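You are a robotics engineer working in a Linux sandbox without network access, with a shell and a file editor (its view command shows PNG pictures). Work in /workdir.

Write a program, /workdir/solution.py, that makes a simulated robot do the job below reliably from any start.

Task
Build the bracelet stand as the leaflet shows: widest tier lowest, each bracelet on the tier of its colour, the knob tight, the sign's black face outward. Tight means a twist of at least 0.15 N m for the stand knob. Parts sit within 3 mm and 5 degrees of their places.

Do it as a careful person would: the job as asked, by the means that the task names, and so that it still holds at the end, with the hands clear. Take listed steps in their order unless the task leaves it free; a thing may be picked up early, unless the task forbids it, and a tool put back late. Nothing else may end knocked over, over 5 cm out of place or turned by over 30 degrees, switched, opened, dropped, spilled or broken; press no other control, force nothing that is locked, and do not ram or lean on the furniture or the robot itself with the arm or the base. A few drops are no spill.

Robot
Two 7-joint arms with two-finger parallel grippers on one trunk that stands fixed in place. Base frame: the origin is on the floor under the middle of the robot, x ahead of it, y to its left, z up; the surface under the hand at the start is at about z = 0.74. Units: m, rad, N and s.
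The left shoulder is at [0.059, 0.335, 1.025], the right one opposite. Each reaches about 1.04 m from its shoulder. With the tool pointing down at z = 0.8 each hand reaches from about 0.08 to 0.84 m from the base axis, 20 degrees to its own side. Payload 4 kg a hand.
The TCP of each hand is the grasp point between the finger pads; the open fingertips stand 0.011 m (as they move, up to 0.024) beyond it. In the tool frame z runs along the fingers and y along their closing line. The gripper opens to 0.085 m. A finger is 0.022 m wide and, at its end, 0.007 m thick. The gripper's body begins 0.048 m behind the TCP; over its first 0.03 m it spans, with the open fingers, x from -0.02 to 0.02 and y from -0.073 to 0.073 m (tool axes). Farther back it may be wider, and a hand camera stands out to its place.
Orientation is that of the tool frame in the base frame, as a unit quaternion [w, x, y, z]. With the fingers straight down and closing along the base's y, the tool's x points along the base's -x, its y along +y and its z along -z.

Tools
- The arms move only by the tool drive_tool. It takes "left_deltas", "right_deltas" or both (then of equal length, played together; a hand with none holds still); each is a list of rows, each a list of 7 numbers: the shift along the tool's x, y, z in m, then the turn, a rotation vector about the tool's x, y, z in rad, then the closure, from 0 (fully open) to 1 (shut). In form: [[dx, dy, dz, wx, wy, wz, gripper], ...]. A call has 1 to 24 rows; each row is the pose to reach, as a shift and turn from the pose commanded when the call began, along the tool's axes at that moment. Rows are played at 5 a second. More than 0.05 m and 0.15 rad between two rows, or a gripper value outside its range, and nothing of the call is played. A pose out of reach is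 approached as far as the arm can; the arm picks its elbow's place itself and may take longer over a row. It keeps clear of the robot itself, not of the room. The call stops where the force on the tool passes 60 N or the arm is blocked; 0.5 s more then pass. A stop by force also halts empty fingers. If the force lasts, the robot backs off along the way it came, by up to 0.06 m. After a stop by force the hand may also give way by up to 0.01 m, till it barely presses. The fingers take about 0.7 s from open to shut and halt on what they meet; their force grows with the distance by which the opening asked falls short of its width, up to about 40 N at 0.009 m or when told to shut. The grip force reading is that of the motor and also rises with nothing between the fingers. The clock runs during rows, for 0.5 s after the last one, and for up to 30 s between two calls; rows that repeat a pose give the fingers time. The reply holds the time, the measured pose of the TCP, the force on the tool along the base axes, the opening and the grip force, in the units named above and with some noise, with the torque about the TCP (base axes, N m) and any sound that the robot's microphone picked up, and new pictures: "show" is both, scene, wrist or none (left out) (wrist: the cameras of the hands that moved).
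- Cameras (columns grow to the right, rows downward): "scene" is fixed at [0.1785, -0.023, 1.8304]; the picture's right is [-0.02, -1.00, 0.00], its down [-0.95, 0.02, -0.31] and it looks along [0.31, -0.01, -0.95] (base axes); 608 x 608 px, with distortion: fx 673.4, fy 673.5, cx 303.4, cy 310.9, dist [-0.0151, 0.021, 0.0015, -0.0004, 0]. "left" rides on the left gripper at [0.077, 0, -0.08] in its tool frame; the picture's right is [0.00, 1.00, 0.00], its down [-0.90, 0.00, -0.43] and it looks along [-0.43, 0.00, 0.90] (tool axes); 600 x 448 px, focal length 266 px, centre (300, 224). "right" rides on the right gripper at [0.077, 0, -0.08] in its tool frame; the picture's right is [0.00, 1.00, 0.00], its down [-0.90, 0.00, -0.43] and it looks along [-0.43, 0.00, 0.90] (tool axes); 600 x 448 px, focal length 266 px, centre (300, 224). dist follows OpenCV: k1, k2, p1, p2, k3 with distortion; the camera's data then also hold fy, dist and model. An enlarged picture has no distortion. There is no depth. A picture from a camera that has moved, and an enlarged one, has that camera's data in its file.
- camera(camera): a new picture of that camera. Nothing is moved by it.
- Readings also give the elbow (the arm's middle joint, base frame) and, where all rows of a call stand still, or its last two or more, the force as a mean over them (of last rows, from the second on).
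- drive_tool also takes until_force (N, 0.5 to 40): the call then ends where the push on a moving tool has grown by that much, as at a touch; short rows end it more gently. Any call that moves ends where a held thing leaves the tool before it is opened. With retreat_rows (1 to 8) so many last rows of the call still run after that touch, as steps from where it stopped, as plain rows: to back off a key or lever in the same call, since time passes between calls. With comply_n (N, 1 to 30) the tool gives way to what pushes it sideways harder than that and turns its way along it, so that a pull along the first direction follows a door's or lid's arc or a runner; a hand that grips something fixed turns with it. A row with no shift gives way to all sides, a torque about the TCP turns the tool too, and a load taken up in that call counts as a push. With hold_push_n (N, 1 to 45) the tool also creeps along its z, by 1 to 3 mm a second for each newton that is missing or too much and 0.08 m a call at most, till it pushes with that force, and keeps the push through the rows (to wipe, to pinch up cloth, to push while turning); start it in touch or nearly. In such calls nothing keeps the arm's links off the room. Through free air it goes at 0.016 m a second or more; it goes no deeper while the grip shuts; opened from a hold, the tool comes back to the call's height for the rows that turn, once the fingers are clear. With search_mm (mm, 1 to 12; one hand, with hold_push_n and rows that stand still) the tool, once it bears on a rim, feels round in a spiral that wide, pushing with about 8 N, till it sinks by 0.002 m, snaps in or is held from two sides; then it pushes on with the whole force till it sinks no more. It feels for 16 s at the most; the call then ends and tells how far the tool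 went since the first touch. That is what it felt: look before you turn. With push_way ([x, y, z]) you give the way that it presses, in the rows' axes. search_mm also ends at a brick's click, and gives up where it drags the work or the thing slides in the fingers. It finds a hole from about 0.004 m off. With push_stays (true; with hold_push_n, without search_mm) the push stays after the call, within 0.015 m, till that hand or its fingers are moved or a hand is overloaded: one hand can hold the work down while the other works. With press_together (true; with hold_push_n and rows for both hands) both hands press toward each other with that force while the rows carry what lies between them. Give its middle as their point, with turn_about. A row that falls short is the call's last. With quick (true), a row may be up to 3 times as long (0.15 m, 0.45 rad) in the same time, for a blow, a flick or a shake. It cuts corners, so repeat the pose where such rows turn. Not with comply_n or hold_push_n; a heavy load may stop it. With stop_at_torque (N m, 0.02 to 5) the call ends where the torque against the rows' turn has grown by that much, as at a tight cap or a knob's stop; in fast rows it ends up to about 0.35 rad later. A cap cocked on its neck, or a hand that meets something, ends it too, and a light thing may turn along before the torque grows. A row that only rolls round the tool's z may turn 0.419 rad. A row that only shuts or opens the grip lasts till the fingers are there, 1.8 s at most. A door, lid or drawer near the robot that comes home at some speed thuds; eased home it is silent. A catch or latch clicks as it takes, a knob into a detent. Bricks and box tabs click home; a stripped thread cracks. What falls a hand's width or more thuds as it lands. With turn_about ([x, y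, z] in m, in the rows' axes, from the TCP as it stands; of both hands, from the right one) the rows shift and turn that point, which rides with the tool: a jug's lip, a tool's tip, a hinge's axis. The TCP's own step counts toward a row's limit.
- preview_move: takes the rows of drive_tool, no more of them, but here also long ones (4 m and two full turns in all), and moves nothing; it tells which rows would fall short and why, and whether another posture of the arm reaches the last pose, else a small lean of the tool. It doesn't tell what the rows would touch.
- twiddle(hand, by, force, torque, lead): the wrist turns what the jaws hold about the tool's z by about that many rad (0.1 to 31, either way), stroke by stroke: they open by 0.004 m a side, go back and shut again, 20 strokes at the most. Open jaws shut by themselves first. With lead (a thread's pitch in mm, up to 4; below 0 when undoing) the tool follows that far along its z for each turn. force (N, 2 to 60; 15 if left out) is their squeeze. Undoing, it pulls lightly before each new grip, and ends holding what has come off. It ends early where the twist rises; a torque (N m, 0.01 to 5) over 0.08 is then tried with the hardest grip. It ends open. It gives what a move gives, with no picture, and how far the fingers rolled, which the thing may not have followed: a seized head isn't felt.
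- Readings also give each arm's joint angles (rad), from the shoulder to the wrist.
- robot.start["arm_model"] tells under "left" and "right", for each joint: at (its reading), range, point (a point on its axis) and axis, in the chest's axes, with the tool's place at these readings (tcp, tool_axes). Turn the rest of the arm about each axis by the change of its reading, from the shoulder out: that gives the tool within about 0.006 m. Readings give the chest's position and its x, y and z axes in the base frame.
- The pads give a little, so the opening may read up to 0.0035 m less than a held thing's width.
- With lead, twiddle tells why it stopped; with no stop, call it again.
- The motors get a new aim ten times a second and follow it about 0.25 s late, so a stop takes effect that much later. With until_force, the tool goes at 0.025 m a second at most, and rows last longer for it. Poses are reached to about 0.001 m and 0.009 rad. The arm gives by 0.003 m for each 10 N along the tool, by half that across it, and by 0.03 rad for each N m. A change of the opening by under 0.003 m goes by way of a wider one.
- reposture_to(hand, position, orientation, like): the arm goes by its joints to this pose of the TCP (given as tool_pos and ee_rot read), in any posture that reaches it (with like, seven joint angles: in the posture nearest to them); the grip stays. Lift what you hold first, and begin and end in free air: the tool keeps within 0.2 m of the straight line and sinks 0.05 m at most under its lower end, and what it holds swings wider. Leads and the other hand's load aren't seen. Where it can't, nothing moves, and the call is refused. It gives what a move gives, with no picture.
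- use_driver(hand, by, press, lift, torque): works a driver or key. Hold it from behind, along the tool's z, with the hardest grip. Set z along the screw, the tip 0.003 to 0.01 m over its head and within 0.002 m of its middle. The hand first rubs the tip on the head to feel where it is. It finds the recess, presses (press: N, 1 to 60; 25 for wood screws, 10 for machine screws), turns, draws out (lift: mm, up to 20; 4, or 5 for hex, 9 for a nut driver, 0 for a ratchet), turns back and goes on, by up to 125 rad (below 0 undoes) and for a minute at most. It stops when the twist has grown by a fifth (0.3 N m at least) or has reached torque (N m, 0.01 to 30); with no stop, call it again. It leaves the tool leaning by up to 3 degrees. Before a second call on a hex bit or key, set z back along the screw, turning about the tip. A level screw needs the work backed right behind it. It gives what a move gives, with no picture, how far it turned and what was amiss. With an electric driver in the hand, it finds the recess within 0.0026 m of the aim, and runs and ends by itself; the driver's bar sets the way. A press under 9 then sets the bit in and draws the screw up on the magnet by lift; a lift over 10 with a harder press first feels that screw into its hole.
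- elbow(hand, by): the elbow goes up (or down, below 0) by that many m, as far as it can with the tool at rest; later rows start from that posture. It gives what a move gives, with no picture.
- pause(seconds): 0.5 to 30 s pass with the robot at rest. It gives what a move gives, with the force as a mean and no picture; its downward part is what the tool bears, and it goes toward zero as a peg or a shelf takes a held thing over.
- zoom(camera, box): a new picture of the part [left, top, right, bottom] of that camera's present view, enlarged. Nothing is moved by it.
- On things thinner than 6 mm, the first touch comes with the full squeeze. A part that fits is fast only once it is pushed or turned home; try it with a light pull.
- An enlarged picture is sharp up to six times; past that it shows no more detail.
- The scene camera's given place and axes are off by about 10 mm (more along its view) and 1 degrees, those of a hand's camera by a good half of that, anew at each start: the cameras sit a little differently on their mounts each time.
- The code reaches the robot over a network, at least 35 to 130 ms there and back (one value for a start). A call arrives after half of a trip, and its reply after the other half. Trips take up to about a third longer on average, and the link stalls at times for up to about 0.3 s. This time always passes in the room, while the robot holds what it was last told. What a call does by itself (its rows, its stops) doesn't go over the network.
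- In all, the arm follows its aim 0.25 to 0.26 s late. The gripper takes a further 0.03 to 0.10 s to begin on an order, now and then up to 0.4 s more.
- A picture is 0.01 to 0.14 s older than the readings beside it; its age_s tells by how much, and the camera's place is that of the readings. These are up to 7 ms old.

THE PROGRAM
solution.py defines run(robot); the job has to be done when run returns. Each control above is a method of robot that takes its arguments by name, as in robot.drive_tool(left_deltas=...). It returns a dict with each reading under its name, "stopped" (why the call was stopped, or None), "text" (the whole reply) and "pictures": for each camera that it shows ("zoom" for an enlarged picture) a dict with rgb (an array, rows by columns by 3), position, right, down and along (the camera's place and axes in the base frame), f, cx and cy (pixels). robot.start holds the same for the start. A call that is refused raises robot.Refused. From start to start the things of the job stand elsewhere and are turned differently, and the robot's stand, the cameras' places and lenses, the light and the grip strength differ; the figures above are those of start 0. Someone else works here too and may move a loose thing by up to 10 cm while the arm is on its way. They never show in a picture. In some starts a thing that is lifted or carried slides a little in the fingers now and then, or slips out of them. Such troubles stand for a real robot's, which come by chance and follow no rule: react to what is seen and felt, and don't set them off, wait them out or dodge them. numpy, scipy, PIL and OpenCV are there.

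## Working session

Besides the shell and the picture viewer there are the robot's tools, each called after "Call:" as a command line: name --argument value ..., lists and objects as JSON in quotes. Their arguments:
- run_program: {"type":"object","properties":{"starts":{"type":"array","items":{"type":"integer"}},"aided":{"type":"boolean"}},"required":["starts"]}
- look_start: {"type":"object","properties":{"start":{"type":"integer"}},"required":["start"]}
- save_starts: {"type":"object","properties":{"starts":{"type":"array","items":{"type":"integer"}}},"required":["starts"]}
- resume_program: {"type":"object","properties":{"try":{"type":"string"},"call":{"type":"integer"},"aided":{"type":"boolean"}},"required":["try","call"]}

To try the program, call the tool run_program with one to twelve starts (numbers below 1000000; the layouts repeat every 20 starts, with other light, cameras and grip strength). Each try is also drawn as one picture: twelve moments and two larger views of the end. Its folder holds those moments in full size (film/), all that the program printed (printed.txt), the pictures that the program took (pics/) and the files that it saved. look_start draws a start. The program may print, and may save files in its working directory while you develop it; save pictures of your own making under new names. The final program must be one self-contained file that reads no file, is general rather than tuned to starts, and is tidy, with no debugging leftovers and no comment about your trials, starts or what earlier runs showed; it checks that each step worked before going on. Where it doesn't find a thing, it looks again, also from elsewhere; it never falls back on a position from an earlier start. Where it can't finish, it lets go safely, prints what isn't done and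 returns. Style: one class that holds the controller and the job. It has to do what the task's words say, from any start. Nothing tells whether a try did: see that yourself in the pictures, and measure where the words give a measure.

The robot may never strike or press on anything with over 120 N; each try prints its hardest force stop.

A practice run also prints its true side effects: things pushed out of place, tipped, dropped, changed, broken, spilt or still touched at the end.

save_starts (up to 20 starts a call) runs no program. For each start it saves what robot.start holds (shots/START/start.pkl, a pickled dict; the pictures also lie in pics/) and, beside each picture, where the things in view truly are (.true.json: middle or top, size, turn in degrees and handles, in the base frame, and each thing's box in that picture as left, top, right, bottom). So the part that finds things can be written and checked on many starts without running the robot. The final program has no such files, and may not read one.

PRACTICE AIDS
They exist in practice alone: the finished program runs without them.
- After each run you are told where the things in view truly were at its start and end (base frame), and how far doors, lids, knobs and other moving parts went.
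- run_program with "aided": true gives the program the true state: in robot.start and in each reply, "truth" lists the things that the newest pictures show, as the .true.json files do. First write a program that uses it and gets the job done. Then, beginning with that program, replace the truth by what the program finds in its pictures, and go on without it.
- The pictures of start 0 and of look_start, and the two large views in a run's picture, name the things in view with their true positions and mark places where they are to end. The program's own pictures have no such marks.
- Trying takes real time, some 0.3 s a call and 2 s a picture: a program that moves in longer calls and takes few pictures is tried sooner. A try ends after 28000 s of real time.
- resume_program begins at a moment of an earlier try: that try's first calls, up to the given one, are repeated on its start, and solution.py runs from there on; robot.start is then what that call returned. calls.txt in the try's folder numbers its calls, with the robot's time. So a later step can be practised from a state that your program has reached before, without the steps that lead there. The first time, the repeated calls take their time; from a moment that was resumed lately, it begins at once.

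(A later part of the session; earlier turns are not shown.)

```bash
cd /workdir && cat src/90_dev.py; for s in 220 221 227 228; do echo == $s; wc -l runs/021_start$s/dev.txt; cat runs/021_start$s/printed.txt | head -12 | cut -c1-200; done
```

```text
# ================================================================ development hooks
import pickle, time, functools, os, traceback
DEV = Record(truth={}, calls=0, log=[], fits=[], builder=None, depth=0, pic=0)
TN = lambda p: {'base': 'stand base', 'knob': 'stand knob', 'sign': 'size sign', 'sign holder': 'size sign', 'leaflet': 'bracelet stand leaflet'}.get(p.name, p.name.replace(' bracelet', ' sample bracelet'))
def truepose(p):
    t = DEV.truth.get(TN(p))
    if t is None: return None
    y = np.radians(t['yaw']); c = np.array([*t['centre'][:2], t['foot_top_z'][0]])
    if p.kind in ('base', 'sign', 'holder', 'leaflet'): y += np.pi / 2
    T = upright(c, y)
    off = {'base': (0.019, 0, 0), 'bracelet': (-0.0022, 0, 0.002), 'leaflet': (-0.0965, 0, 0), 'holder': (0, 0, -0.004)}.get(p.kind, (0, 0, 0))
    return T @ pose(off)
def r1(v, k=1): return '[' + ' '.join('%.*f' % (k, x) for x in np.ravel(v)) + ']'
def err(p, frame):
    T = truepose(p)
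    if T is None or frame is None: return ''
    return 'err%s yaw%+.1f tilt %.0f/%s' % (r1((frame - T)[:3, 3] * 1e3), np.degrees(wrapped(yaw_of(frame) - yaw_of(T), 2 * np.pi / p.repeats)), np.degrees(lean_of(frame)), DEV.truth[TN(p)]['tilt'])
def say(*a):
    with open('dev.txt', 'a') as f: print('%4d %6.1f' % (DEV.calls, DEV.builder.readings.get('clock', 0)), *a, file=f)
def take_truth(r):
    t = r.get('truth') or []
    for x in (t if isinstance(t, list) else t.get('things', [])): DEV.truth[x['name']] = x
_call = StandBuilder.call
def call(self, control, **a):
    t0 = time.time()
    try: r = _call(self, control, **a)
    except RuntimeError as e: say('REFUSED', e); raise
    DEV.calls += 1; take_truth(r)
    if r.get('pictures'): DEV.pic = DEV.calls
    DEV.log.append(dict(n=DEV.calls, control=control, args=a, real=time.time() - t0, reply={k: v for k, v in r.items() if k != 'pictures'}))
    more = extra(r)
    if control not in ('camera', 'zoom') and more and not ('changed by as much' in more and '|' not in more): say('  ', control, 'says:', more[:300])
    return r
StandBuilder.call = call
_make_view = make_view
def make_view(*a, **k):
    v = _make_view(*a, **k); v.n = DEV.pic; return v
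_fit = fit
def fit(views, part, start, free, reach, pivot=None):
    found, share = _fit(views, part, start, free, reach, pivot); view = views[0]
    say('   fit', part.name, 'pic', view.n, 'share %.2f' % share, 'moved', r1((found - start)[:3, 3] * 1e3), err(part, found))
    DEV.fits.append(dict(n=view.n, part=part.name, view={k: v for k, v in vars(view).items() if k not in ('rgb', 'channels')}, start=start, free=free, reach=reach, pivot=pivot, found=found, share=share, truth=truepose(part), t=DEV.truth.get(TN(part))))
    return found, share
_adjust = adjust_camera
def adjust_camera(sightings, spots, loose, spread):
    step, moved, errors = _adjust(sightings, spots, loose, spread)
    say('   adjust', r1(step[:3] * 1e3, 2), r1(np.degrees(step[3:]), 2), 'z %.4f' % moved[0, 2], 'px', r1(errors, 2))
    return step, moved, errors
def traced(name, after=None):
    inner = getattr(StandBuilder, name)
    def outer(self, *a, **k):
        try: r = inner(self, *a, **k)
        except RuntimeError as e:
            if not getattr(e, 'said', 0): say('!!', name, e); e.said = 1
            raise
        if after: say(name, after(self, r, *a))
        return r
    setattr(StandBuilder, name, outer)
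def state(s, h): return '%s %s w%.1f F%s' % (h, r1(s.tool(h)[:3, 3] * 1e3), s.width(h) * 1e3, r1(s.readings[h + '_force']))
def surveyed(s, r):
    bad = [(t.name, None if t.pose is None else int(apart(t.pose, truepose(t)) * 1e3)) for t in s.things if t.pose is None or (truepose(t) is not None and t.kind != 'leaflet' and apart(t.pose, truepose(t)) > 0.006)]
    return 'off: %s clutter %d' % (bad, len(s.clutter))
traced('survey', surveyed)
traced('plan', lambda s, r, p, hands: '%s: %s yaw %.0f lean %.0f seat %.0f' % (p.name, r[0], np.degrees(tool_yaw(p.pose @ r[1])), 180 - np.degrees(lean_of(r[1])), np.degrees(yaw_of(r[2]))))
traced('plan_turning', lambda s, r, p, hands: '%s: %s yaw %.0f lean %.0f width %.0f -> rest %d' % (p.name, r[0], np.degrees(tool_yaw(p.pose @ r[1])), 180 - np.degrees(lean_of(p.pose @ r[1])), width_of(p, r[1]) * 1e3, r[2]))
def examined(s, r, p, v):
    t = DEV.truth.get(TN(p))
    return '%s lost %s at %s lean %.0f' % (p.name, p.lost, r1(place(p.pose, p.middle) * 1e3, 0), np.degrees(lean_of(p.pose))) + (' TRUE err %s tilt %s' % (r1((place(p.pose, p.middle) - t['centre']) * 1e3), t['tilt']) if t else '')
traced('examine', examined)
traced('put_down', lambda s, r, h, p: '%s at %s lean %.0f tool lean %.0f' % (p.name, r1(place(p.pose, p.middle) * 1e3, 0), np.degrees(lean_of(p.pose)), 180 - np.degrees(lean_of(s.tool(h)))))
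_where = whereabouts
def whereabouts(*a):
    r = _where(*a); say('   whereabouts %.2f %s' % (r[0], r1(r[1] * 1e3, 0))); return r
traced('align', lambda s, r, h, p: ' '.join('%.0f' % np.degrees(wrapped(yaw_of(truepose(t)) - yaw_of(truepose(s.base)), np.pi / 2)) for t in s.tiers[:s.tiers.index(p) + 1]) if DEV.truth else '')
traced('measure', lambda s, r, h, p, g: p.name + ' ' + err(p, p.pose))
traced('settle', lambda s, r, h, g, tol, pt=(0, 0, 0): 'left %s %.2f deg' % (r1(place(s.tool(h) - g, pt) * 1e3), np.degrees(np.linalg.norm(difference(s.tool(h), g)[3:]))))
traced('touch_down', lambda s, r, h, g, d, pt: 'sank %.1f off %s' % (r * 1e3, r1(place(s.tool(h) - g, pt)[:2] * 1e3)))
traced('slot_in', lambda s, r, h, g, d: '%s off %s' % (r, r1((s.tool(h) - g)[:3, 3] * 1e3)))
traced('creep', lambda s, r, h, *a: '%s %s' % (r, state(s, h)))
traced('grip', lambda s, r, h, o: state(s, h) + ' gf %.0f' % s.readings[h + '_gripper_force'])
traced('measure_held', lambda s, r, h, v: 'local %s lean %.1f' % (r1(s.held.local[:3, 3] * 1e3), np.degrees(lean_of(s.held.part.pose))))
for name in ('set_down', 'work_in'): traced(name, lambda s, r, h, p, g: '%s off %s' % (r, r1((s.tool(h) - g)[:3, 3] * 1e3)))
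traced('start_thread', lambda s, r, h, g: '%s off %s' % (r, r1((s.tool(h) - g)[:3, 3] * 1e3)))
def inspected(s, r, h, p, seat, g):
    T, B = truepose(p), truepose(s.base); o = difference(s.base.pose @ seat, p.pose)
    seen = '== %s %s %.2f seen %s %s' % (p.name, r < 0.7, r, r1(o[:3] * 1e3), r1(np.degrees(o[3:])))
    if T is None or B is None: return seen
    d = inverse(B @ seat) @ T
    return '%s TRUE off seat %s yaw %.0f tilt %s; base %s' % (seen, r1(d[:3, 3] * 1e3), np.degrees(wrapped(yaw_of(d), 2 * np.pi / p.repeats)), DEV.truth[TN(p)]['tilt'], r1(B[:2, 3] * 1e3, 0))
traced('inspect', inspected)
for name in ('play', 'insert', 'tighten', 'look_around', 'measure_stand', 'move', 'pick', 'calibrate', 'mount_part', 'travel', 'stage', 'handle', 'fetch'): traced(name)
_mount = StandBuilder.mount_part
def mount_part(self, part):
    if part.mounted: return
    pickle.dump(dict(calls=DEV.calls, vars={k: v for k, v in vars(self).items() if k != 'robot'}, start=self.robot.start), open('state_%d.pkl' % DEV.calls, 'wb')) if DEV_STATES else None
    say('==== begin', part.name, 'cpu %.0f real %.0f' % (time.process_time(), time.time() - DEV.t0))
    return _mount(self, part)
StandBuilder.mount_part = mount_part
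class Proxy:
    def __init__(s, robot, start): s._r, s.start = robot, start
    def __getattr__(s, k): return getattr(s._r, k)
def restore(robot, path):
    S = pickle.load(open(path, 'rb')); b = StandBuilder(Proxy(robot, S['start'])); V = S['vars']
    for k in ('commanded', 'opening', 'mount', 'table_z', 'doubt', 'clutter', 'readings'): setattr(b, k, V[k])
    old = {t.name: t for t in V['things']}
    for t in b.things:
        if t.name in old: t.pose, t.mounted = old[t.name].pose, old[t.name].mounted
    for t in b.steps:
        if t.mounted: b.base.dots = masked(b.base.dots, place(t.seat, t.dots.points))
    DEV.calls = S['calls']; b.prepare = lambda: None
    return b
def truth_now(b, *parts):
    b.call('camera', camera='scene')
    say('   truth', *['%s %s yaw %s tilt %s;' % (p.name, DEV.truth[TN(p)]['centre'], DEV.truth[TN(p)]['yaw'], DEV.truth[TN(p)]['tilt']) for p in parts])
def extra(r): return ' | '.join(l for l in r['text'].split('\n') if not l.startswith(('left_', 'right_', 'chest', 'clock', 'left joints', 'right joints')))
def run(robot):
    global ATTEMPTS
    DEV.t0 = time.time(); b = DEV.builder = restore(robot, DEV_RESUME) if DEV_RESUME else StandBuilder(robot); take_truth(robot.start)
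    ATTEMPTS = DEV_ATTEMPTS or ATTEMPTS
    try: experiment(b)
    except Exception: traceback.print_exc()
    finally:
        say('end cpu %.0f real %.0f' % (time.process_time(), time.time() - DEV.t0))
        pickle.dump(dict(log=DEV.log, fits=DEV.fits), open('log.pkl', 'wb'))
def experiment(b): b.build()
DEV_ATTEMPTS, DEV_STATES, DEV_RESUME = 7, True, None
== 220
33 runs/021_start220/dev.txt
right camera: no hand can get at it
right camera: no hand can get at it
right camera: no hand can get at it
right camera: no hand can get at it
Traceback (most recent call last):
  File "solution.py", line 1934, in run
    try: experiment(b)
         ~~~~~~~~~~^^^
  File "solution.py", line 1955, in experiment
    b.prepare(); b.survey(); rng=np.random.default_rng(int(abs(b.base.pose[0,3]*1e4+b.base.pose[1,3]*1e3)))
    ~~~~~~~~~^^
  File "solution.py", line 1797, in prepare
== 221
142 runs/021_start221/dev.txt
left camera: its views of the tiers disagree
left camera: reposture_to was refused (it found no way there; nothing moved)
Traceback (most recent call last):
  File "solution.py", line 1934, in run
    try: experiment(b)
         ~~~~~~~~~~^^^
  File "solution.py", line 1968, in experiment
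    if t['centre'][2]>0.7: b.retried(part.name,b.mount_part,part)
                           ~~~~~~~~~^^^^^^^^^^^^^^^^^^^^^^^^^^^^^
  File "solution.py", line 1791, in retried
    return step(*arguments)
  File "solution.py", line 1909, in mount_part
== 227
128 runs/021_start227/dev.txt
left camera: reposture_to was refused (it found no way there; nothing moved)
right camera: it saw too few tiers
Traceback (most recent call last):
  File "solution.py", line 1934, in run
    try: experiment(b)
         ~~~~~~~~~~^^^
  File "solution.py", line 1968, in experiment
    if t['centre'][2]>0.7: b.retried(part.name,b.mount_part,part)
                           ~~~~~~~~~^^^^^^^^^^^^^^^^^^^^^^^^^^^^^
  File "solution.py", line 1791, in retried
    return step(*arguments)
  File "solution.py", line 1909, in mount_part
== 228
96 runs/021_start228/dev.txt
right camera: its views of the tiers disagree
Traceback (most recent call last):
  File "solution.py", line 1934, in run
    try: experiment(b)
         ~~~~~~~~~~^^^
  File "solution.py", line 1968, in experiment
    if t['centre'][2]>0.7: b.retried(part.name,b.mount_part,part)
                           ~~~~~~~~~^^^^^^^^^^^^^^^^^^^^^^^^^^^^^
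  File "solution.py", line 1791, in retried
    return step(*arguments)
  File "solution.py", line 1909, in mount_part
    pickle.dump(dict(calls=DEV.calls, vars={k: v for k, v in vars(self).items() if k != 'robot'}, start=self.robot.start), open('state_%d.pkl' % DEV.calls, 'wb')) if DEV_STATES else None
```

```bash
cd /workdir && cat src/10_geometry.py src/20_shapes.py src/30_parts.py
```

```text
"""Builds the bracelet stand: five tiers with their bracelets, top disc, knob and sign.

Parts are found in the scene camera's picture, measured with the hand cameras by fitting
their edges, and moved along paths planned on a height map of the table. Lengths are in
metres and poses are 4 x 4 matrices in the base frame, unless a name or comment says mm.
"""
from contextlib import suppress
from functools import lru_cache
from types import SimpleNamespace as Record

import cv2
import numpy as np
from scipy.ndimage import gaussian_filter1d, grey_closing, uniform_filter1d
from scipy.optimize import least_squares
from scipy.spatial.transform import Rotation

MM = 0.001
DEG = np.pi / 180
UP = np.array([0.0, 0.0, 1.0])
HANDS = ("left", "right")


# ---------------------------------------------------------------- poses

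def unit(vectors):
    return vectors / np.maximum(np.linalg.norm(vectors, axis=-1, keepdims=True), 1e-9)


def dot(first, second):
    return (first * second).sum(-1)


def turn(vector):
    return Rotation.from_rotvec(vector).as_matrix()


def turn_vector(rotation):
    return Rotation.from_matrix(rotation).as_rotvec()


def pose(position=(0, 0, 0), rotation=np.eye(3)):
    matrix = np.eye(4)
    matrix[:3, :3], matrix[:3, 3] = rotation, position
    return matrix


def upright(position, yaw):
    return pose(position, turn(UP * yaw))


def inverse(frame):
    return np.linalg.inv(frame)


def place(frame, points):
    return np.asarray(points) @ frame[:3, :3].T + frame[:3, 3]


def shifted(frames, shift):
    result = np.array(frames)
    result[..., :3, 3] += shift
    return result


def nudged(frame, step):
    """The frame after a shift and a turn along its own axes."""
    return frame @ pose(step[:3], turn(step[3:]))


def difference(first, second):
    """The shift and turn from the first frame to the second, along the first's axes."""
    between = inverse(first) @ second
    return np.r_[between[:3, 3], turn_vector(between[:3, :3])]


def apart(first, second):
    return np.linalg.norm(first[:3, 3] - second[:3, 3])


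def yaw_of(frame):
    return np.arctan2(frame[1, 0] - frame[0, 1], frame[0, 0] + frame[1, 1])


def lean_of(frame):
    return np.arccos(np.clip(frame[2, 2], -1, 1))


def wrapped(angle, period=2 * np.pi):
    return (angle + period / 2) % period - period / 2


def ramp(value, low, high):
    """Rises from 0 at low to 1 at high."""
    return np.clip((value - low) / (high - low), 0, 1)


POINTING_DOWN = np.diag([-1.0, 1.0, -1.0])


def attitude(yaw, tilt=0.0):
    """A tool pointing down, tilted about its closing line away from its camera, then yawed."""
    return turn(UP * yaw) @ turn([0, -tilt, 0]) @ POINTING_DOWN


def tool_yaw(tool):
    return yaw_of(tool[:3, :3] @ POINTING_DOWN)


# ---------------------------------------------------------------- shapes (given in mm)

def ring(inner, outer, bottom, top, material=None):
    return Record(low=np.array([-outer, -outer, bottom]) * MM, high=np.array([outer, outer, top]) * MM,
                  radii=(inner * MM if inner else -1.0, outer * MM), material=material)


def box(xs, ys, zs, material=None):
    low, high = np.sort(np.array([xs, ys, zs], float) * MM).T
    return Record(low=low, high=high, radii=None, material=material)


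def inside(solids, points, grown=0.0):
    result = np.zeros(points.shape[:-1], bool)
    radius = np.hypot(points[..., 0], points[..., 1])
    for solid in solids:
        within = ((points > solid.low - grown) & (points < solid.high + grown)).all(-1)
        if solid.radii:
            within &= (radius > solid.radii[0] - grown) & (radius < solid.radii[1] + grown)
        result |= within
    return result


def skin(solid, spacing):
    """Points that cover a solid's surface."""
    axes = [np.linspace(a, b, int(np.ceil((b - a) / spacing)) + 1) for a, b in zip(solid.low, solid.high)]
    points = np.stack(np.meshgrid(*axes), -1).reshape(-1, 3)
    return points[inside([solid], points, 0.2 * MM) & ~inside([solid], points, -spacing)]


def cloud(solids, spacing):
    return np.vstack([skin(solid, spacing) for solid in solids])


def coloured_dots(solids, spacing=1.4 * MM):
    """Surface points, each with the index of its material."""
    materials = list(dict.fromkeys(solid.material for solid in solids))
    skins = [skin(solid, spacing) for solid in solids]
    labels = [np.full(len(points), materials.index(solid.material)) for solid, points in zip(solids, skins)]
    return Record(points=np.vstack(skins), labels=np.concatenate(labels), materials=materials)


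def masked(dots, points):
    """The dots, with points of no particular look that may cover them."""
    return Record(points=np.vstack([dots.points, points]), materials=dots.materials,
                  labels=np.r_[dots.labels, np.full(len(points), len(dots.materials))])


# Channels: logarithms of red, green and blue, and the texture that marks braided cord.
ANY = np.zeros(4)
BRIGHTER = np.array([0.4, 0.4, 0.4, 0.0])
SMOOTHER = np.array([0.0, 0.0, 0.0, -1.0])


def edge(points, tangents, face, contrast=ANY, outline=False, weight=1):
    """Points along an edge, running anticlockwise round the face (given by its normal) whose rim it is.

    contrast is the way the picture's channels change outward across it (none: any way).
    An outline edge counts only where it is part of the silhouette.
    """
    count = len(points)
    return Record(points=points * MM, tangents=tangents, face=np.tile(face, (count, 1)),
                  contrast=np.tile(contrast, (count, 1)), outline=np.full(count, outline),
                  weight=np.full(count, float(weight)))


def colour_step(inner, outer):
    step = np.log(outer) - np.log(inner)
    step -= step.mean()
    return np.r_[step / np.linalg.norm(step), 0] / min(np.linalg.norm(step) * 1.5, 1)


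def circle(radius, height, *kind, **named):
    angle = np.linspace(0, 2 * np.pi, int(np.clip(radius * 4, 32, 140)), endpoint=False)
    cos, sin = np.cos(angle), np.sin(angle)
    return edge(np.c_[radius * cos, radius * sin, height + 0 * cos], np.c_[-sin, cos, 0 * cos], UP, *kind, **named)


def polygon(corners, *kind, **named):
    corners = np.array(corners, float)
    sides = np.roll(corners, -1, 0) - corners
    edges = []
    for corner, side in zip(corners, sides):
        along = np.linspace(0.12, 0.88, int(np.clip(np.linalg.norm(side) / 1.5, 10, 40)))
        tangents = np.tile(unit(side), (len(along), 1))
        edges.append(edge(corner + np.outer(along, side), tangents, unit(np.cross(*sides[:2])), *kind, **named))
    return edges


def rectangle(xs, ys, z, *kind, **named):
    corners = [(xs[0], ys[0], z), (xs[1], ys[0], z), (xs[1], ys[1], z), (xs[0], ys[1], z)]
    return polygon(corners, *kind, **named)


def joined(edges):
    return Record(**{key: np.concatenate([getattr(e, key) for e in edges]) for key in vars(edges[0])})


# ---------------------------------------------------------------- the parts
# A part's frame has its origin under its axis, z up and x toward the back of the stand.

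TIER_COLOURS = ("purple", "teal", "yellow", "pink", "white")      # widest first
BASE_TOP, TIER_PITCH, FELT, DISC_HEIGHT = 24.0, 33.0, 9.2, 18.0   # mm
STUD_TOP, SLOT_X, SLOT_DEPTH, PEG = 62.0, -83.0, 12.0, (-8, 8)    # mm
SIGN_SIZE = (5.0, 70.0, 52.0)                                     # mm
LABEL_WIDTH = 22 * MM
SMALL_PARTS = ("knob", "sign")
# Colours as multiples of the table's.
SHADES = {"purple": (0.56, 0.42, 0.9), "teal": (0.3, 0.74, 0.82), "yellow": (1.2, 1.08, 0.4),
          "pink": (1.25, 0.68, 1.0), "white": (1.2, 1.24, 1.3), "wood": (1.2, 1.08, 0.84),
          "brass": (0.95, 0.76, 0.28), "table": (1.0, 1.0, 1.0)}


def make_part(name, kind, solids, edges, seat=(0, 0, 0), repeats=1, dots=None, least_share=0.4, **sizes):
    """seat: its place on the base. repeats: how many turns about its axis fit that place. dots: what it looks like,
    if not like its solids. least_share: of its edges, that a picture must show. sizes: its width between the fingers, the lowest
    height of their tips (floor), and how far over its seat it first meets the stand (entry).
    """
    points = cloud(solids, 3 * MM)
    return Record(name=name, kind=kind, solids=solids, edges=joined(edges), seat=pose(np.array(seat) * MM),
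                  repeats=repeats, least_share=least_share, dots=dots or coloured_dots(solids), cloud=points,
                  radius=np.abs(points[:, :2]).max(), middle=UP * (points[:, 2].min() + points[:, 2].max()) / 2,
                  pose=None, mounted=False, lost=False, setbacks=0, **{key: value * MM for key, value in sizes.items()})


def make_base():
    xs, ys, slot = (-100, 62), (-62, 62), ((SLOT_X - 3, SLOT_X + 3), (-35.6, 35.6))
    solids = [box(xs, ys, (0, BASE_TOP), "walnut"), box(PEG, PEG, (BASE_TOP, 33.5), "walnut"),
              box(*slot, (BASE_TOP - 1, BASE_TOP + 0.1), "slot")]
    edges = (rectangle(xs, ys, BASE_TOP - 0.2, BRIGHTER, outline=True) + rectangle(xs, ys, BASE_TOP - 0.2, weight=0.3)
             + rectangle(*slot, BASE_TOP, BRIGHTER) + rectangle(PEG, PEG, 33.4, weight=0.5))
    return make_part("base", "base", solids, edges)


def make_tier(level):
    colour, felt, hub = TIER_COLOURS[level], 51.8 - 2.95 * level, 24.3 - 1.6 * level
    to_wood = colour_step(SHADES[colour], SHADES["wood"])
    solids = [ring(0, felt + 1.5, 0, FELT - 0.2, "wood"), ring(0, felt, 4, FELT, colour),
              ring(0, hub, 4, TIER_PITCH, "wood")]
    edges = [circle(felt, FELT, to_wood), circle(hub, FELT, -to_wood), circle(hub - 0.5, 32.6, weight=0.5)]
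    if colour == TIER_COLOURS[-1]:
        solids.append(ring(0, 4, 30, STUD_TOP))
        edges.append(circle(3, STUD_TOP, weight=0.5))
    else:
        solids.append(ring(0, 10, 30, 42.4, "wood"))
    return make_part(f"{colour} tier", "tier", solids, edges, (0, 0, BASE_TOP + level * TIER_PITCH), 4,
                     width=2 * hub, floor=FELT + 3, entry=9.5)


def make_bracelet(level):
    colour, middle = TIER_COLOURS[level], 36.2 - 1.6 * level
    inner, outer, cord = middle - 4.6, middle + 4.5, f"{colour} cord"
    solids = [ring(inner, outer, 3, 16.5, cord), box((middle, outer + 8), (-6, 6), (4, 15), cord)]
    edges = [circle(radius, height, contrast, outline=True) for height in (4, 15.5)
             for radius, contrast in ((outer, SMOOTHER), (inner, -SMOOTHER))]
    over_hub = (STUD_TOP if colour == TIER_COLOURS[-1] else 42.4) - FELT
    return make_part(f"{colour} bracelet", "bracelet", solids, edges, (0, 0, BASE_TOP + level * TIER_PITCH + FELT),
                     dots=coloured_dots(solids[:1]), width=2 * outer, floor=3, entry=over_hub)


def make_disc():
    solids = [ring(0, 40, 0, 6, "walnut"), ring(0, 17, 0, DISC_HEIGHT, "walnut")]
    edges = [circle(40, 6, BRIGHTER, outline=True), circle(40, 0, BRIGHTER, outline=True, weight=0.5),
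             circle(17, DISC_HEIGHT, weight=0.5), circle(4.5, DISC_HEIGHT, BRIGHTER, weight=2)]
    return make_part("top disc", "disc", solids, edges, (0, 0, BASE_TOP + 5 * TIER_PITCH), 24,
                     least_share=0.3, width=34, floor=8, entry=STUD_TOP - TIER_PITCH)


def make_knob():
    to_table = colour_step(SHADES["brass"], SHADES["table"])
    solids = [ring(0, 9, 0, 7, "brass"), ring(0, 13.75, 6, 17.8, "brass"), ring(0, 9, 17, 21, "brass")]
    edges = [circle(radius, height, to_table, outline=True) for radius, height in ((9, 0), (13.75, 6), (13.75, 17.8), (9, 21))]
    edges.append(circle(4.4, 0, BRIGHTER, weight=2))
    dots = coloured_dots([ring(4.4, 9, 0, 7, "brass"), ring(0, 4.4, 0, 1, "hole"), *solids[1:]], 0.5 * MM)
    return make_part("knob", "knob", solids, edges, (0, 0, BASE_TOP + 5 * TIER_PITCH + DISC_HEIGHT), 24, dots,
                     width=27.5, floor=5, waist=14, entry=STUD_TOP - TIER_PITCH - DISC_HEIGHT)


def sign_solids(foot):
    return [box((-2.3, 2.5), (-35, 35), (foot, foot + 52), "wood"),
            box((-2.6, -2.0), (-34.5, 34.5), (foot, foot + 51.5), "black")]


def make_sign():
    face = np.array([(-2.5, 34.6, 0), (-2.5, -34.6, 0), (-2.5, -34.6, 51.6), (-2.5, 34.6, 51.6)])
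    edges = (polygon(face, BRIGHTER) + rectangle((-2.3, 2.3), (-34.8, 34.8), 51.7)
             + polygon(face * (-1, -1, 1), colour_step(SHADES["wood"], SHADES["table"]), outline=True))
    dots = coloured_dots([box((-2.5, 0), (-35, 35), (0, 52), "black"), box((0, 2.5), (-35, 35), (0, 52), "wood")])
    return make_part("sign", "sign", sign_solids(0), edges, (SLOT_X, 0, BASE_TOP - SLOT_DEPTH), 1, dots,
                     least_share=0.3, width=5, floor=22, waist=26, entry=SLOT_DEPTH)


SIGN_IN_HOLDER = pose((0, 0, 4 * MM))


def make_holder():
    solids = [box((-16, 16), (-48, 48), (0, 14), "wood")]
    return make_part("sign holder", "holder", solids, rectangle((-15.8, 15.8), (-47.8, 47.8), 13.7),
                     dots=coloured_dots(solids + sign_solids(4)))


def make_leaflet():
    """The sheet leans back from the middle of its lower edge."""
    solids = [box((z / 2 - 4, z / 2 + 8), (-216, 216), (z, z + 12)) for z in range(0, 265, 12)]
    y, z = np.mgrid[-210:210:1.2, 0:265:0.9].reshape(2, -1)
    dots = Record(points=np.c_[z / 2, y, z] * MM, labels=np.zeros(len(y), int), materials=["paper"])
    return make_part("leaflet", "leaflet", solids, rectangle((0, 1), (-210, 210), 0), dots=dots)


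# ---------------------------------------------------------------- the hand (tool frame)

FULL_OPENING = 0.0855
CAMERA_PLACE, CAMERA_AXIS = np.array([0.077, 0, -0.08]), np.array([-0.431, 0, 0.902])


def fingertip(opening):
    """How far the fingertips stand beyond the TCP; their links swing forward as they shut."""
    return np.sqrt(0.0572 ** 2 - (opening / 2 - 0.005) ** 2) - 0.0322


def finger_solids(opening):
    half, tip = opening / 2 / MM, fingertip(opening) / MM
    solids = [box((-20, 20), (-63 - 0.3 * half, 63 + 0.3 * half), (-98, -47))]
    for side in (-1, 1):
        solids += [box((-11, 11), (side * half, side * (half + 7.5)), (tip - 38, tip)),
                   box((-11, 11), (side * half, side * (half + 13)), (tip - 38, tip - 7)),
                   box((-18, 18), (side * (half - 8), side * (half + 33)), (tip - 60, tip - 36)),
                   box((-14, 14), (side * half, side * min(half + 50, 76)), (tip - 72, tip - 52))]
    return solids


# The palm, wrist, camera with its stalk, vision module and connector.
PALM_CLOUD = cloud([ring(0, 38, -260, -97), ring(0, 60, -360, -260), box((64, 99), (-14, 14), (-111, -78)),
                    box((35, 70), (-6, 6), (-122, -98)), box((0, 79), (-46, 46), (-166, -134)),
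                    box((-56, -30), (-18, 18), (-118, -79))], 9 * MM)


@lru_cache
def finger_cloud(opening):
    return cloud(finger_solids(opening), 8 * MM)


def hand_cloud(opening):
    return np.vstack([PALM_CLOUD, finger_cloud(opening)])
```

```bash
cd /workdir && cut -c1-150 runs/021_start220/dev.txt; echo; head -70 runs/021_start221/dev.txt | cut -c1-150; diff <(sed -n '/^def crowding/,/^def swing/p' src_019/50_plan.py) <(sed -n '/^def crowding/,/^def swing/p' src/50_plan.py)
```

```text
   6   11.3 survey off: [('base', 19), ('sign holder', None), ('sign', None), ('purple tier', 10), ('teal tier', None), ('yellow tier', 11), ('pink ti
   9   25.4    fit purple tier pic 9 share 0.97 moved [-1.8 0.7 -1.1] err[1.2 4.7 -1.1] yaw-31.0 tilt 0/0
   9   25.4    fit purple tier pic 9 share 0.97 moved [-5.8 -3.3 -1.1] err[1.2 4.7 -1.1] yaw-31.0 tilt 0/0
   9   25.4    fit yellow tier pic 9 share 0.96 moved [-0.3 -0.1 -3.2] err[1.7 3.9 -3.2] yaw-16.0 tilt 0/0
   9   25.4    fit yellow tier pic 9 share 0.96 moved [-6.3 -4.1 -3.2] err[1.7 3.9 -3.2] yaw-16.0 tilt 0/0
  12   32.1    fit purple tier pic 12 share 0.97 moved [0.0 -0.2 -1.2] err[3.3 4.5 -1.2] yaw-31.0 tilt 0/0
  12   32.1    fit purple tier pic 12 share 0.97 moved [2.0 -0.2 -1.2] err[3.3 4.5 -1.2] yaw-31.0 tilt 0/0
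  15   38.0    fit purple tier pic 15 share 0.92 moved [0.5 -0.4 -0.4] err[-2.2 6.1 -0.4] yaw-31.0 tilt 0/0
  15   38.0    fit purple tier pic 15 share 0.92 moved [-5.5 1.6 -0.4] err[-2.2 6.1 -0.4] yaw-31.0 tilt 0/0
  18   44.0    fit purple tier pic 18 share 0.93 moved [0.8 2.5 -4.4] err[-5.5 0.6 -4.4] yaw-31.0 tilt 0/0
  18   44.0    fit purple tier pic 18 share 0.93 moved [-3.2 -5.5 -4.5] err[-5.5 0.7 -4.5] yaw-31.0 tilt 0/0
  18   44.0    fit yellow tier pic 18 share 0.86 moved [1.9 -0.2 -3.3] err[-4.4 -0.3 -3.3] yaw-16.0 tilt 0/0
  18   44.0    fit yellow tier pic 18 share 0.85 moved [-6.1 -4.2 -3.3] err[-4.4 -0.3 -3.3] yaw-16.0 tilt 0/0
  21   50.4    fit purple tier pic 21 share 0.93 moved [-0.1 0.6 1.9] err[-3.6 -0.7 1.9] yaw-31.0 tilt 0/0
  21   50.4    fit purple tier pic 21 share 0.93 moved [1.9 -1.4 1.9] err[-3.6 -0.7 1.9] yaw-31.0 tilt 0/0
  24   56.4    fit purple tier pic 24 share 0.95 moved [0.3 -1.4 -2.9] err[-1.3 -4.1 -2.9] yaw-31.0 tilt 0/0
  24   56.4    fit purple tier pic 24 share 0.95 moved [2.3 -3.4 -2.9] err[-1.3 -4.1 -2.9] yaw-31.0 tilt 0/0
  24   56.4    fit yellow tier pic 24 share 0.79 moved [-0.8 1.5 -0.7] err[-1.2 -4.8 -0.7] yaw-16.0 tilt 0/0
  24   56.4    fit yellow tier pic 24 share 0.81 moved [3.1 -4.5 -0.6] err[-1.3 -4.8 -0.6] yaw-16.0 tilt 0/0
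  27   62.7    fit purple tier pic 27 share 0.95 moved [0.3 -0.4 0.1] err[-3.0 -4.5 0.1] yaw-31.0 tilt 0/0
  27   62.7    fit purple tier pic 27 share 0.94 moved [-1.7 -0.4 0.1] err[-3.0 -4.5 0.1] yaw-31.0 tilt 0/0
  27   62.7    fit yellow tier pic 27 share 0.76 moved [1.5 1.6 1.3] err[-1.7 -5.2 1.3] yaw-16.0 tilt 0/0
  27   62.7    fit yellow tier pic 27 share 0.76 moved [-0.5 -0.4 1.3] err[-1.7 -5.2 1.3] yaw-16.0 tilt 0/0
  29   75.9    adjust [0.11 -3.90 -1.09] [0.21 -0.25 0.12] z 0.7490 px [0.19 0.31 0.13 0.12 0.21 0.84 0.13 0.21 0.19 0.15 0.23]
  31   77.2 survey off: [('base', 19), ('sign holder', None), ('sign', None), ('purple tier', 10), ('teal tier', None), ('yellow tier', 11), ('pink ti
  31   77.2 !! calibrate no hand can get at it
  33   83.8 survey off: [('base', 19), ('sign holder', None), ('sign', None), ('purple tier', 10), ('teal tier', None), ('yellow tier', 11), ('pink ti
  33   83.8 !! calibrate no hand can get at it
  35   90.2 survey off: [('base', 19), ('sign holder', None), ('sign', None), ('purple tier', 10), ('teal tier', None), ('yellow tier', 11), ('pink ti
  35   90.2 !! calibrate no hand can get at it
  37   96.5 survey off: [('base', 19), ('sign holder', None), ('sign', None), ('purple tier', 10), ('teal tier', None), ('yellow tier', 11), ('pink ti
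  37   96.5 !! calibrate no hand can get at it
  37   96.5 end cpu 43 real 246

   6   12.6 survey off: [('teal tier', 6), ('pink tier', 10), ('top disc', 6), ('purple bracelet', 9), ('teal bracelet', 6), ('white bracelet', 8)] cl
  10   27.9    fit yellow tier pic 10 share 0.85 moved [5.2 -4.1 9.5] err[-0.8 -1.1 9.5] yaw+26.0 tilt 0/0
  10   27.9    fit yellow tier pic 10 share 0.86 moved [-2.8 -4.1 9.5] err[-0.8 -1.1 9.5] yaw+26.0 tilt 0/0
  13   33.1    fit purple tier pic 13 share 0.98 moved [1.8 -5.9 8.1] err[-2.2 -3.9 8.1] yaw+0.0 tilt 0/0
  13   33.1    fit purple tier pic 13 share 0.98 moved [-4.2 -3.9 8.1] err[-2.2 -3.9 8.1] yaw+0.0 tilt 0/0
  13   33.1    fit yellow tier pic 13 share 0.97 moved [-3.6 -1.7 8.0] err[-1.4 -3.8 8.0] yaw+27.0 tilt 0/0
  13   33.1    fit yellow tier pic 13 share 0.03 moved [-1.4 0.6 1.2] err[38.7 -47.4 1.2] yaw+27.0 tilt 0/0
  13   33.1    fit white tier pic 13 share 0.00 moved [0.0 0.0 0.0] err[-18.0 -94.0 0.0] yaw+2.0 tilt 0/0
  13   33.1    fit white tier pic 13 share 0.00 moved [0.0 0.0 0.0] err[-2.0 2.0 0.0] yaw+2.0 tilt 0/0
  16   40.2    fit yellow tier pic 16 share 0.87 moved [-0.6 -5.2 5.2] err[4.0 -5.0 5.2] yaw+27.0 tilt 0/0
  16   40.2    fit yellow tier pic 16 share 0.88 moved [5.5 -1.3 5.2] err[4.0 -5.0 5.2] yaw+27.0 tilt 0/0
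  19   46.0    fit teal tier pic 19 share 0.96 moved [1.0 4.8 7.9] err[0.0 -1.2 7.9] yaw-13.0 tilt 0/0
  19   46.0    fit teal tier pic 19 share 0.12 moved [1.8 1.5 -0.5] err[2.8 7.5 -0.5] yaw-13.0 tilt 0/0
  19   46.0    fit yellow tier pic 19 share 0.77 moved [2.5 -6.3 8.8] err[0.5 0.6 8.8] yaw+27.0 tilt 0/0
  19   46.0    fit yellow tier pic 19 share 0.29 moved [-2.7 3.7 0.3] err[1.3 -1.3 0.3] yaw+27.0 tilt 0/0
  22   52.4    fit purple tier pic 22 share 0.97 moved [5.7 -1.6 4.5] err[5.5 0.4 4.5] yaw-0.0 tilt 0/0
  22   52.4    fit purple tier pic 22 share 0.97 moved [7.7 4.4 4.5] err[5.5 0.4 4.5] yaw-0.0 tilt 0/0
  22   52.4    fit yellow tier pic 22 share 0.82 moved [4.4 1.4 6.0] err[6.9 -0.0 6.0] yaw+27.0 tilt 0/0
  22   52.4    fit yellow tier pic 22 share 0.82 moved [6.4 -0.6 5.9] err[6.9 -0.0 5.9] yaw+27.0 tilt 0/0
  25   58.7    fit purple tier pic 25 share 1.00 moved [3.9 -7.0 8.0] err[-0.6 1.4 8.0] yaw+0.0 tilt 0/0
  25   58.7    fit purple tier pic 25 share 0.05 moved [-0.7 2.0 0.0] err[4.8 2.5 0.0] yaw+0.0 tilt 0/0
  25   58.7    fit yellow tier pic 25 share 0.99 moved [1.3 -3.2 9.4] err[0.3 0.8 9.4] yaw+27.0 tilt 0/0
  25   58.7    fit yellow tier pic 25 share 0.99 moved [-6.7 0.8 9.3] err[0.3 0.8 9.3] yaw+27.0 tilt 0/0
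  28   64.7    fit yellow tier pic 28 share 0.81 moved [5.5 -0.2 5.3] err[1.7 6.5 5.3] yaw+27.0 tilt 0/0
  28   64.7    fit yellow tier pic 28 share 0.81 moved [1.5 5.8 5.3] err[1.7 6.5 5.3] yaw+27.0 tilt 0/0
  30   77.8    adjust [-0.13 -0.20 8.95] [-0.21 0.10 0.10] z 0.7494 px [67.97 1.55 0.21 0.34 0.00 0.09 0.06 0.38 0.83 0.37 0.29]
  30   77.8 !! calibrate its views of the tiers disagree
  32   79.8 survey off: [('teal tier', 6), ('yellow tier', 6), ('pink tier', 10), ('top disc', 6), ('purple bracelet', 9), ('teal bracelet', 6), ('whi
  35   88.7    fit yellow tier pic 35 share 0.85 moved [5.9 -3.4 9.5] err[-0.3 -0.9 9.5] yaw+27.0 tilt 0/0
  35   88.7    fit yellow tier pic 35 share 0.85 moved [-2.1 -7.4 9.5] err[-0.3 -0.8 9.5] yaw+27.0 tilt 0/0
  35   88.7    fit white tier pic 35 share 0.00 moved [0.0 0.0 0.0] err[-106.0 14.0 0.0] yaw+2.0 tilt 0/0
  35   88.7    fit white tier pic 35 share 0.51 moved [3.5 2.2 0.9] err[1.5 4.2 0.9] yaw+2.0 tilt 0/0
  38   94.7    fit purple tier pic 38 share 0.99 moved [-1.3 -5.6 7.6] err[-1.9 -4.2 7.6] yaw+0.0 tilt 0/0
  38   94.7    fit purple tier pic 38 share 0.99 moved [-1.3 -5.6 7.6] err[-1.9 -4.2 7.6] yaw+0.0 tilt 0/0
  38   94.7    fit yellow tier pic 38 share 0.94 moved [-5.0 2.7 7.7] err[-1.3 -4.1 7.7] yaw+27.0 tilt 0/0
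  38   94.7    fit yellow tier pic 38 share 0.94 moved [-1.0 -3.3 7.7] err[-1.3 -4.1 7.7] yaw+27.0 tilt 0/0
  38   94.7    fit white tier pic 38 share 0.00 moved [0.0 0.0 0.0] err[10.0 -2.0 0.0] yaw+2.0 tilt 0/0
  38   94.7    fit white tier pic 38 share 0.00 moved [0.0 0.0 0.0] err[-2.0 2.0 0.0] yaw+2.0 tilt 0/0
  41  102.0    fit purple tier pic 41 share 0.97 moved [1.5 -4.6 2.9] err[3.6 -2.9 2.9] yaw-0.0 tilt 0/0
  41  102.0    fit purple tier pic 41 share 0.97 moved [5.5 1.3 2.9] err[3.6 -2.9 2.9] yaw-0.0 tilt 0/0
  41  102.0    fit yellow tier pic 41 share 0.89 moved [-2.4 -5.4 5.6] err[4.3 -5.5 5.6] yaw+27.0 tilt 0/0
  41  102.0    fit yellow tier pic 41 share 0.89 moved [5.6 -1.4 5.6] err[4.3 -5.6 5.6] yaw+27.0 tilt 0/0
  44  108.7    fit purple tier pic 44 share 0.61 moved [1.5 -1.2 2.6] err[-0.9 6.0 2.6] yaw+0.0 tilt 0/0
  44  108.7    fit purple tier pic 44 share 0.00 moved [0.0 0.0 0.0] err[3.6 -2.9 0.0] yaw+0.0 tilt 0/0
  44  108.7    fit teal tier pic 44 share 0.98 moved [-0.1 6.1 7.9] err[0.9 -1.9 7.9] yaw-13.0 tilt 0/0
  44  108.7    fit teal tier pic 44 share 0.13 moved [0.6 4.2 -0.9] err[1.6 10.2 -0.9] yaw-13.0 tilt 0/0
  44  108.7    fit yellow tier pic 44 share 0.87 moved [0.9 -4.0 8.5] err[1.2 0.5 8.5] yaw+27.0 tilt 0/0
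  44  108.7    fit yellow tier pic 44 share 0.30 moved [-2.2 3.1 2.6] err[2.1 -2.5 2.6] yaw+27.0 tilt 0/0
  44  108.7    fit white tier pic 44 share 0.92 moved [-4.2 -8.2 7.6] err[1.8 1.8 7.6] yaw+2.0 tilt 0/0
  44  108.7    fit white tier pic 44 share 0.92 moved [3.6 -0.5 7.9] err[1.6 1.5 7.9] yaw+2.0 tilt 0/0
  47  116.5    fit purple tier pic 47 share 0.96 moved [4.7 -0.9 5.0] err[6.3 0.3 5.0] yaw-0.0 tilt 0/0
  47  116.5    fit purple tier pic 47 share 0.96 moved [2.7 3.1 5.0] err[6.3 0.3 5.0] yaw-0.0 tilt 0/0
  47  116.5    fit yellow tier pic 47 share 0.82 moved [2.2 3.7 5.9] err[7.4 0.2 5.9] yaw+27.0 tilt 0/0
  47  116.5    fit yellow tier pic 47 share 0.81 moved [6.2 -0.3 5.9] err[7.4 0.2 5.9] yaw+27.0 tilt 0/0
  50  123.2    fit purple tier pic 50 share 0.96 moved [3.6 -5.5 9.0] err[-0.1 0.8 9.0] yaw+0.0 tilt 0/0
  50  123.2    fit purple tier pic 50 share 0.08 moved [-2.1 0.1 -0.4] err[4.2 0.4 -0.4] yaw+0.0 tilt 0/0
  50  123.2    fit yellow tier pic 50 share 1.00 moved [-1.2 0.7 9.4] err[0.2 0.9 9.4] yaw+27.0 tilt 0/0
  50  123.2    fit yellow tier pic 50 share 1.00 moved [-7.2 0.7 9.4] err[0.2 0.9 9.4] yaw+27.0 tilt 0/0
  53  129.3    fit yellow tier pic 53 share 0.82 moved [4.6 -0.4 5.6] err[2.8 6.5 5.6] yaw+27.0 tilt 0/0
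  53  129.3    fit yellow tier pic 53 share 0.82 moved [2.6 5.6 5.7] err[2.8 6.5 5.7] yaw+27.0 tilt 0/0
  54  132.6 REFUSED reposture_to was refused (it found no way there; nothing moved)
  54  132.6 !! calibrate reposture_to was refused (it found no way there; nothing moved)
  58  145.2 survey off: [('teal tier', 6), ('yellow tier', 7), ('pink tier', 10), ('top disc', 6), ('purple bracelet', 9), ('teal bracelet', 6), ('whi
  61  153.5    fit yellow tier pic 61 share 0.87 moved [5.2 -3.4 9.6] err[-0.0 -0.9 9.6] yaw+27.0 tilt 0/0
  61  153.5    fit yellow tier pic 61 share 0.87 moved [-2.8 -7.4 9.6] err[-0.0 -0.9 9.6] yaw+27.0 tilt 0/0
  61  153.5    fit white tier pic 61 share 0.00 moved [0.0 0.0 0.0] err[-100.2 -78.2 0.0] yaw+2.0 tilt 0/0
  61  153.5    fit white tier pic 61 share 0.66 moved [-0.1 2.2 1.1] err[1.7 4.1 1.1] yaw+2.0 tilt 0/0
  64  159.4    fit purple tier pic 64 share 0.99 moved [-1.7 -5.1 7.7] err[-1.9 -4.4 7.7] yaw+0.0 tilt 0/0
  64  159.4    fit purple tier pic 64 share 0.99 moved [-1.7 -5.1 7.7] err[-1.9 -4.4 7.7] yaw+0.0 tilt 0/0
  64  159.4    fit yellow tier pic 64 share 0.94 moved [-5.3 2.5 7.8] err[-1.3 -4.3 7.8] yaw+27.0 tilt 0/0
1c1
< def crowding(heights, body, level=0.0):
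---
> def crowding(heights, level=0.0):
3,5c3,13
<     heights = heights * (heights > level)
<     maps = [(widened(heights, margin * MM), cost) for margin, cost in ((21, 0), (12, 0.5), (6, 2), (3, 5))]
<     return lambda hand, tool: next((cost for wide, cost in maps if rise_needed(wide, hand, body, tool) <= 0), 30)
---
>     maps = [(widened(heights * (heights > level), margin * MM), cost)
>             for margin, cost in ((21, 0), (12, 0.5), (6, 2), (3, 5), (0, 10))]
> 
>     def cost_of(hand, body, tool):
>         for wide, cost in maps:
>             rise = rise_needed(wide, hand, body, tool)
>             if rise <= 0:
>                 return cost
>         return 25 + rise / MM
> 
>     return cost_of
10,11c18,19
<     best = (np.inf, None)
<     for flat in np.argsort(costs, axis=None)[:400]:
---
>     least, best = HOPELESS, None
>     for flat in np.argsort(costs, axis=None):
13c21
<         if costs[index] >= best[0]:
---
>         if costs[index] >= least:
15,16c23,28
<         best = min(best, (costs[index] + more_cost(*index), index), key=lambda pair: pair[0])
<     return best[1]
---
>         cost = costs[index] + more_cost(*index)
>         if cost < least:
>             least, best = cost, index
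>     if best is None:
>         raise RuntimeError("no hand can get at it")
>     return best
```

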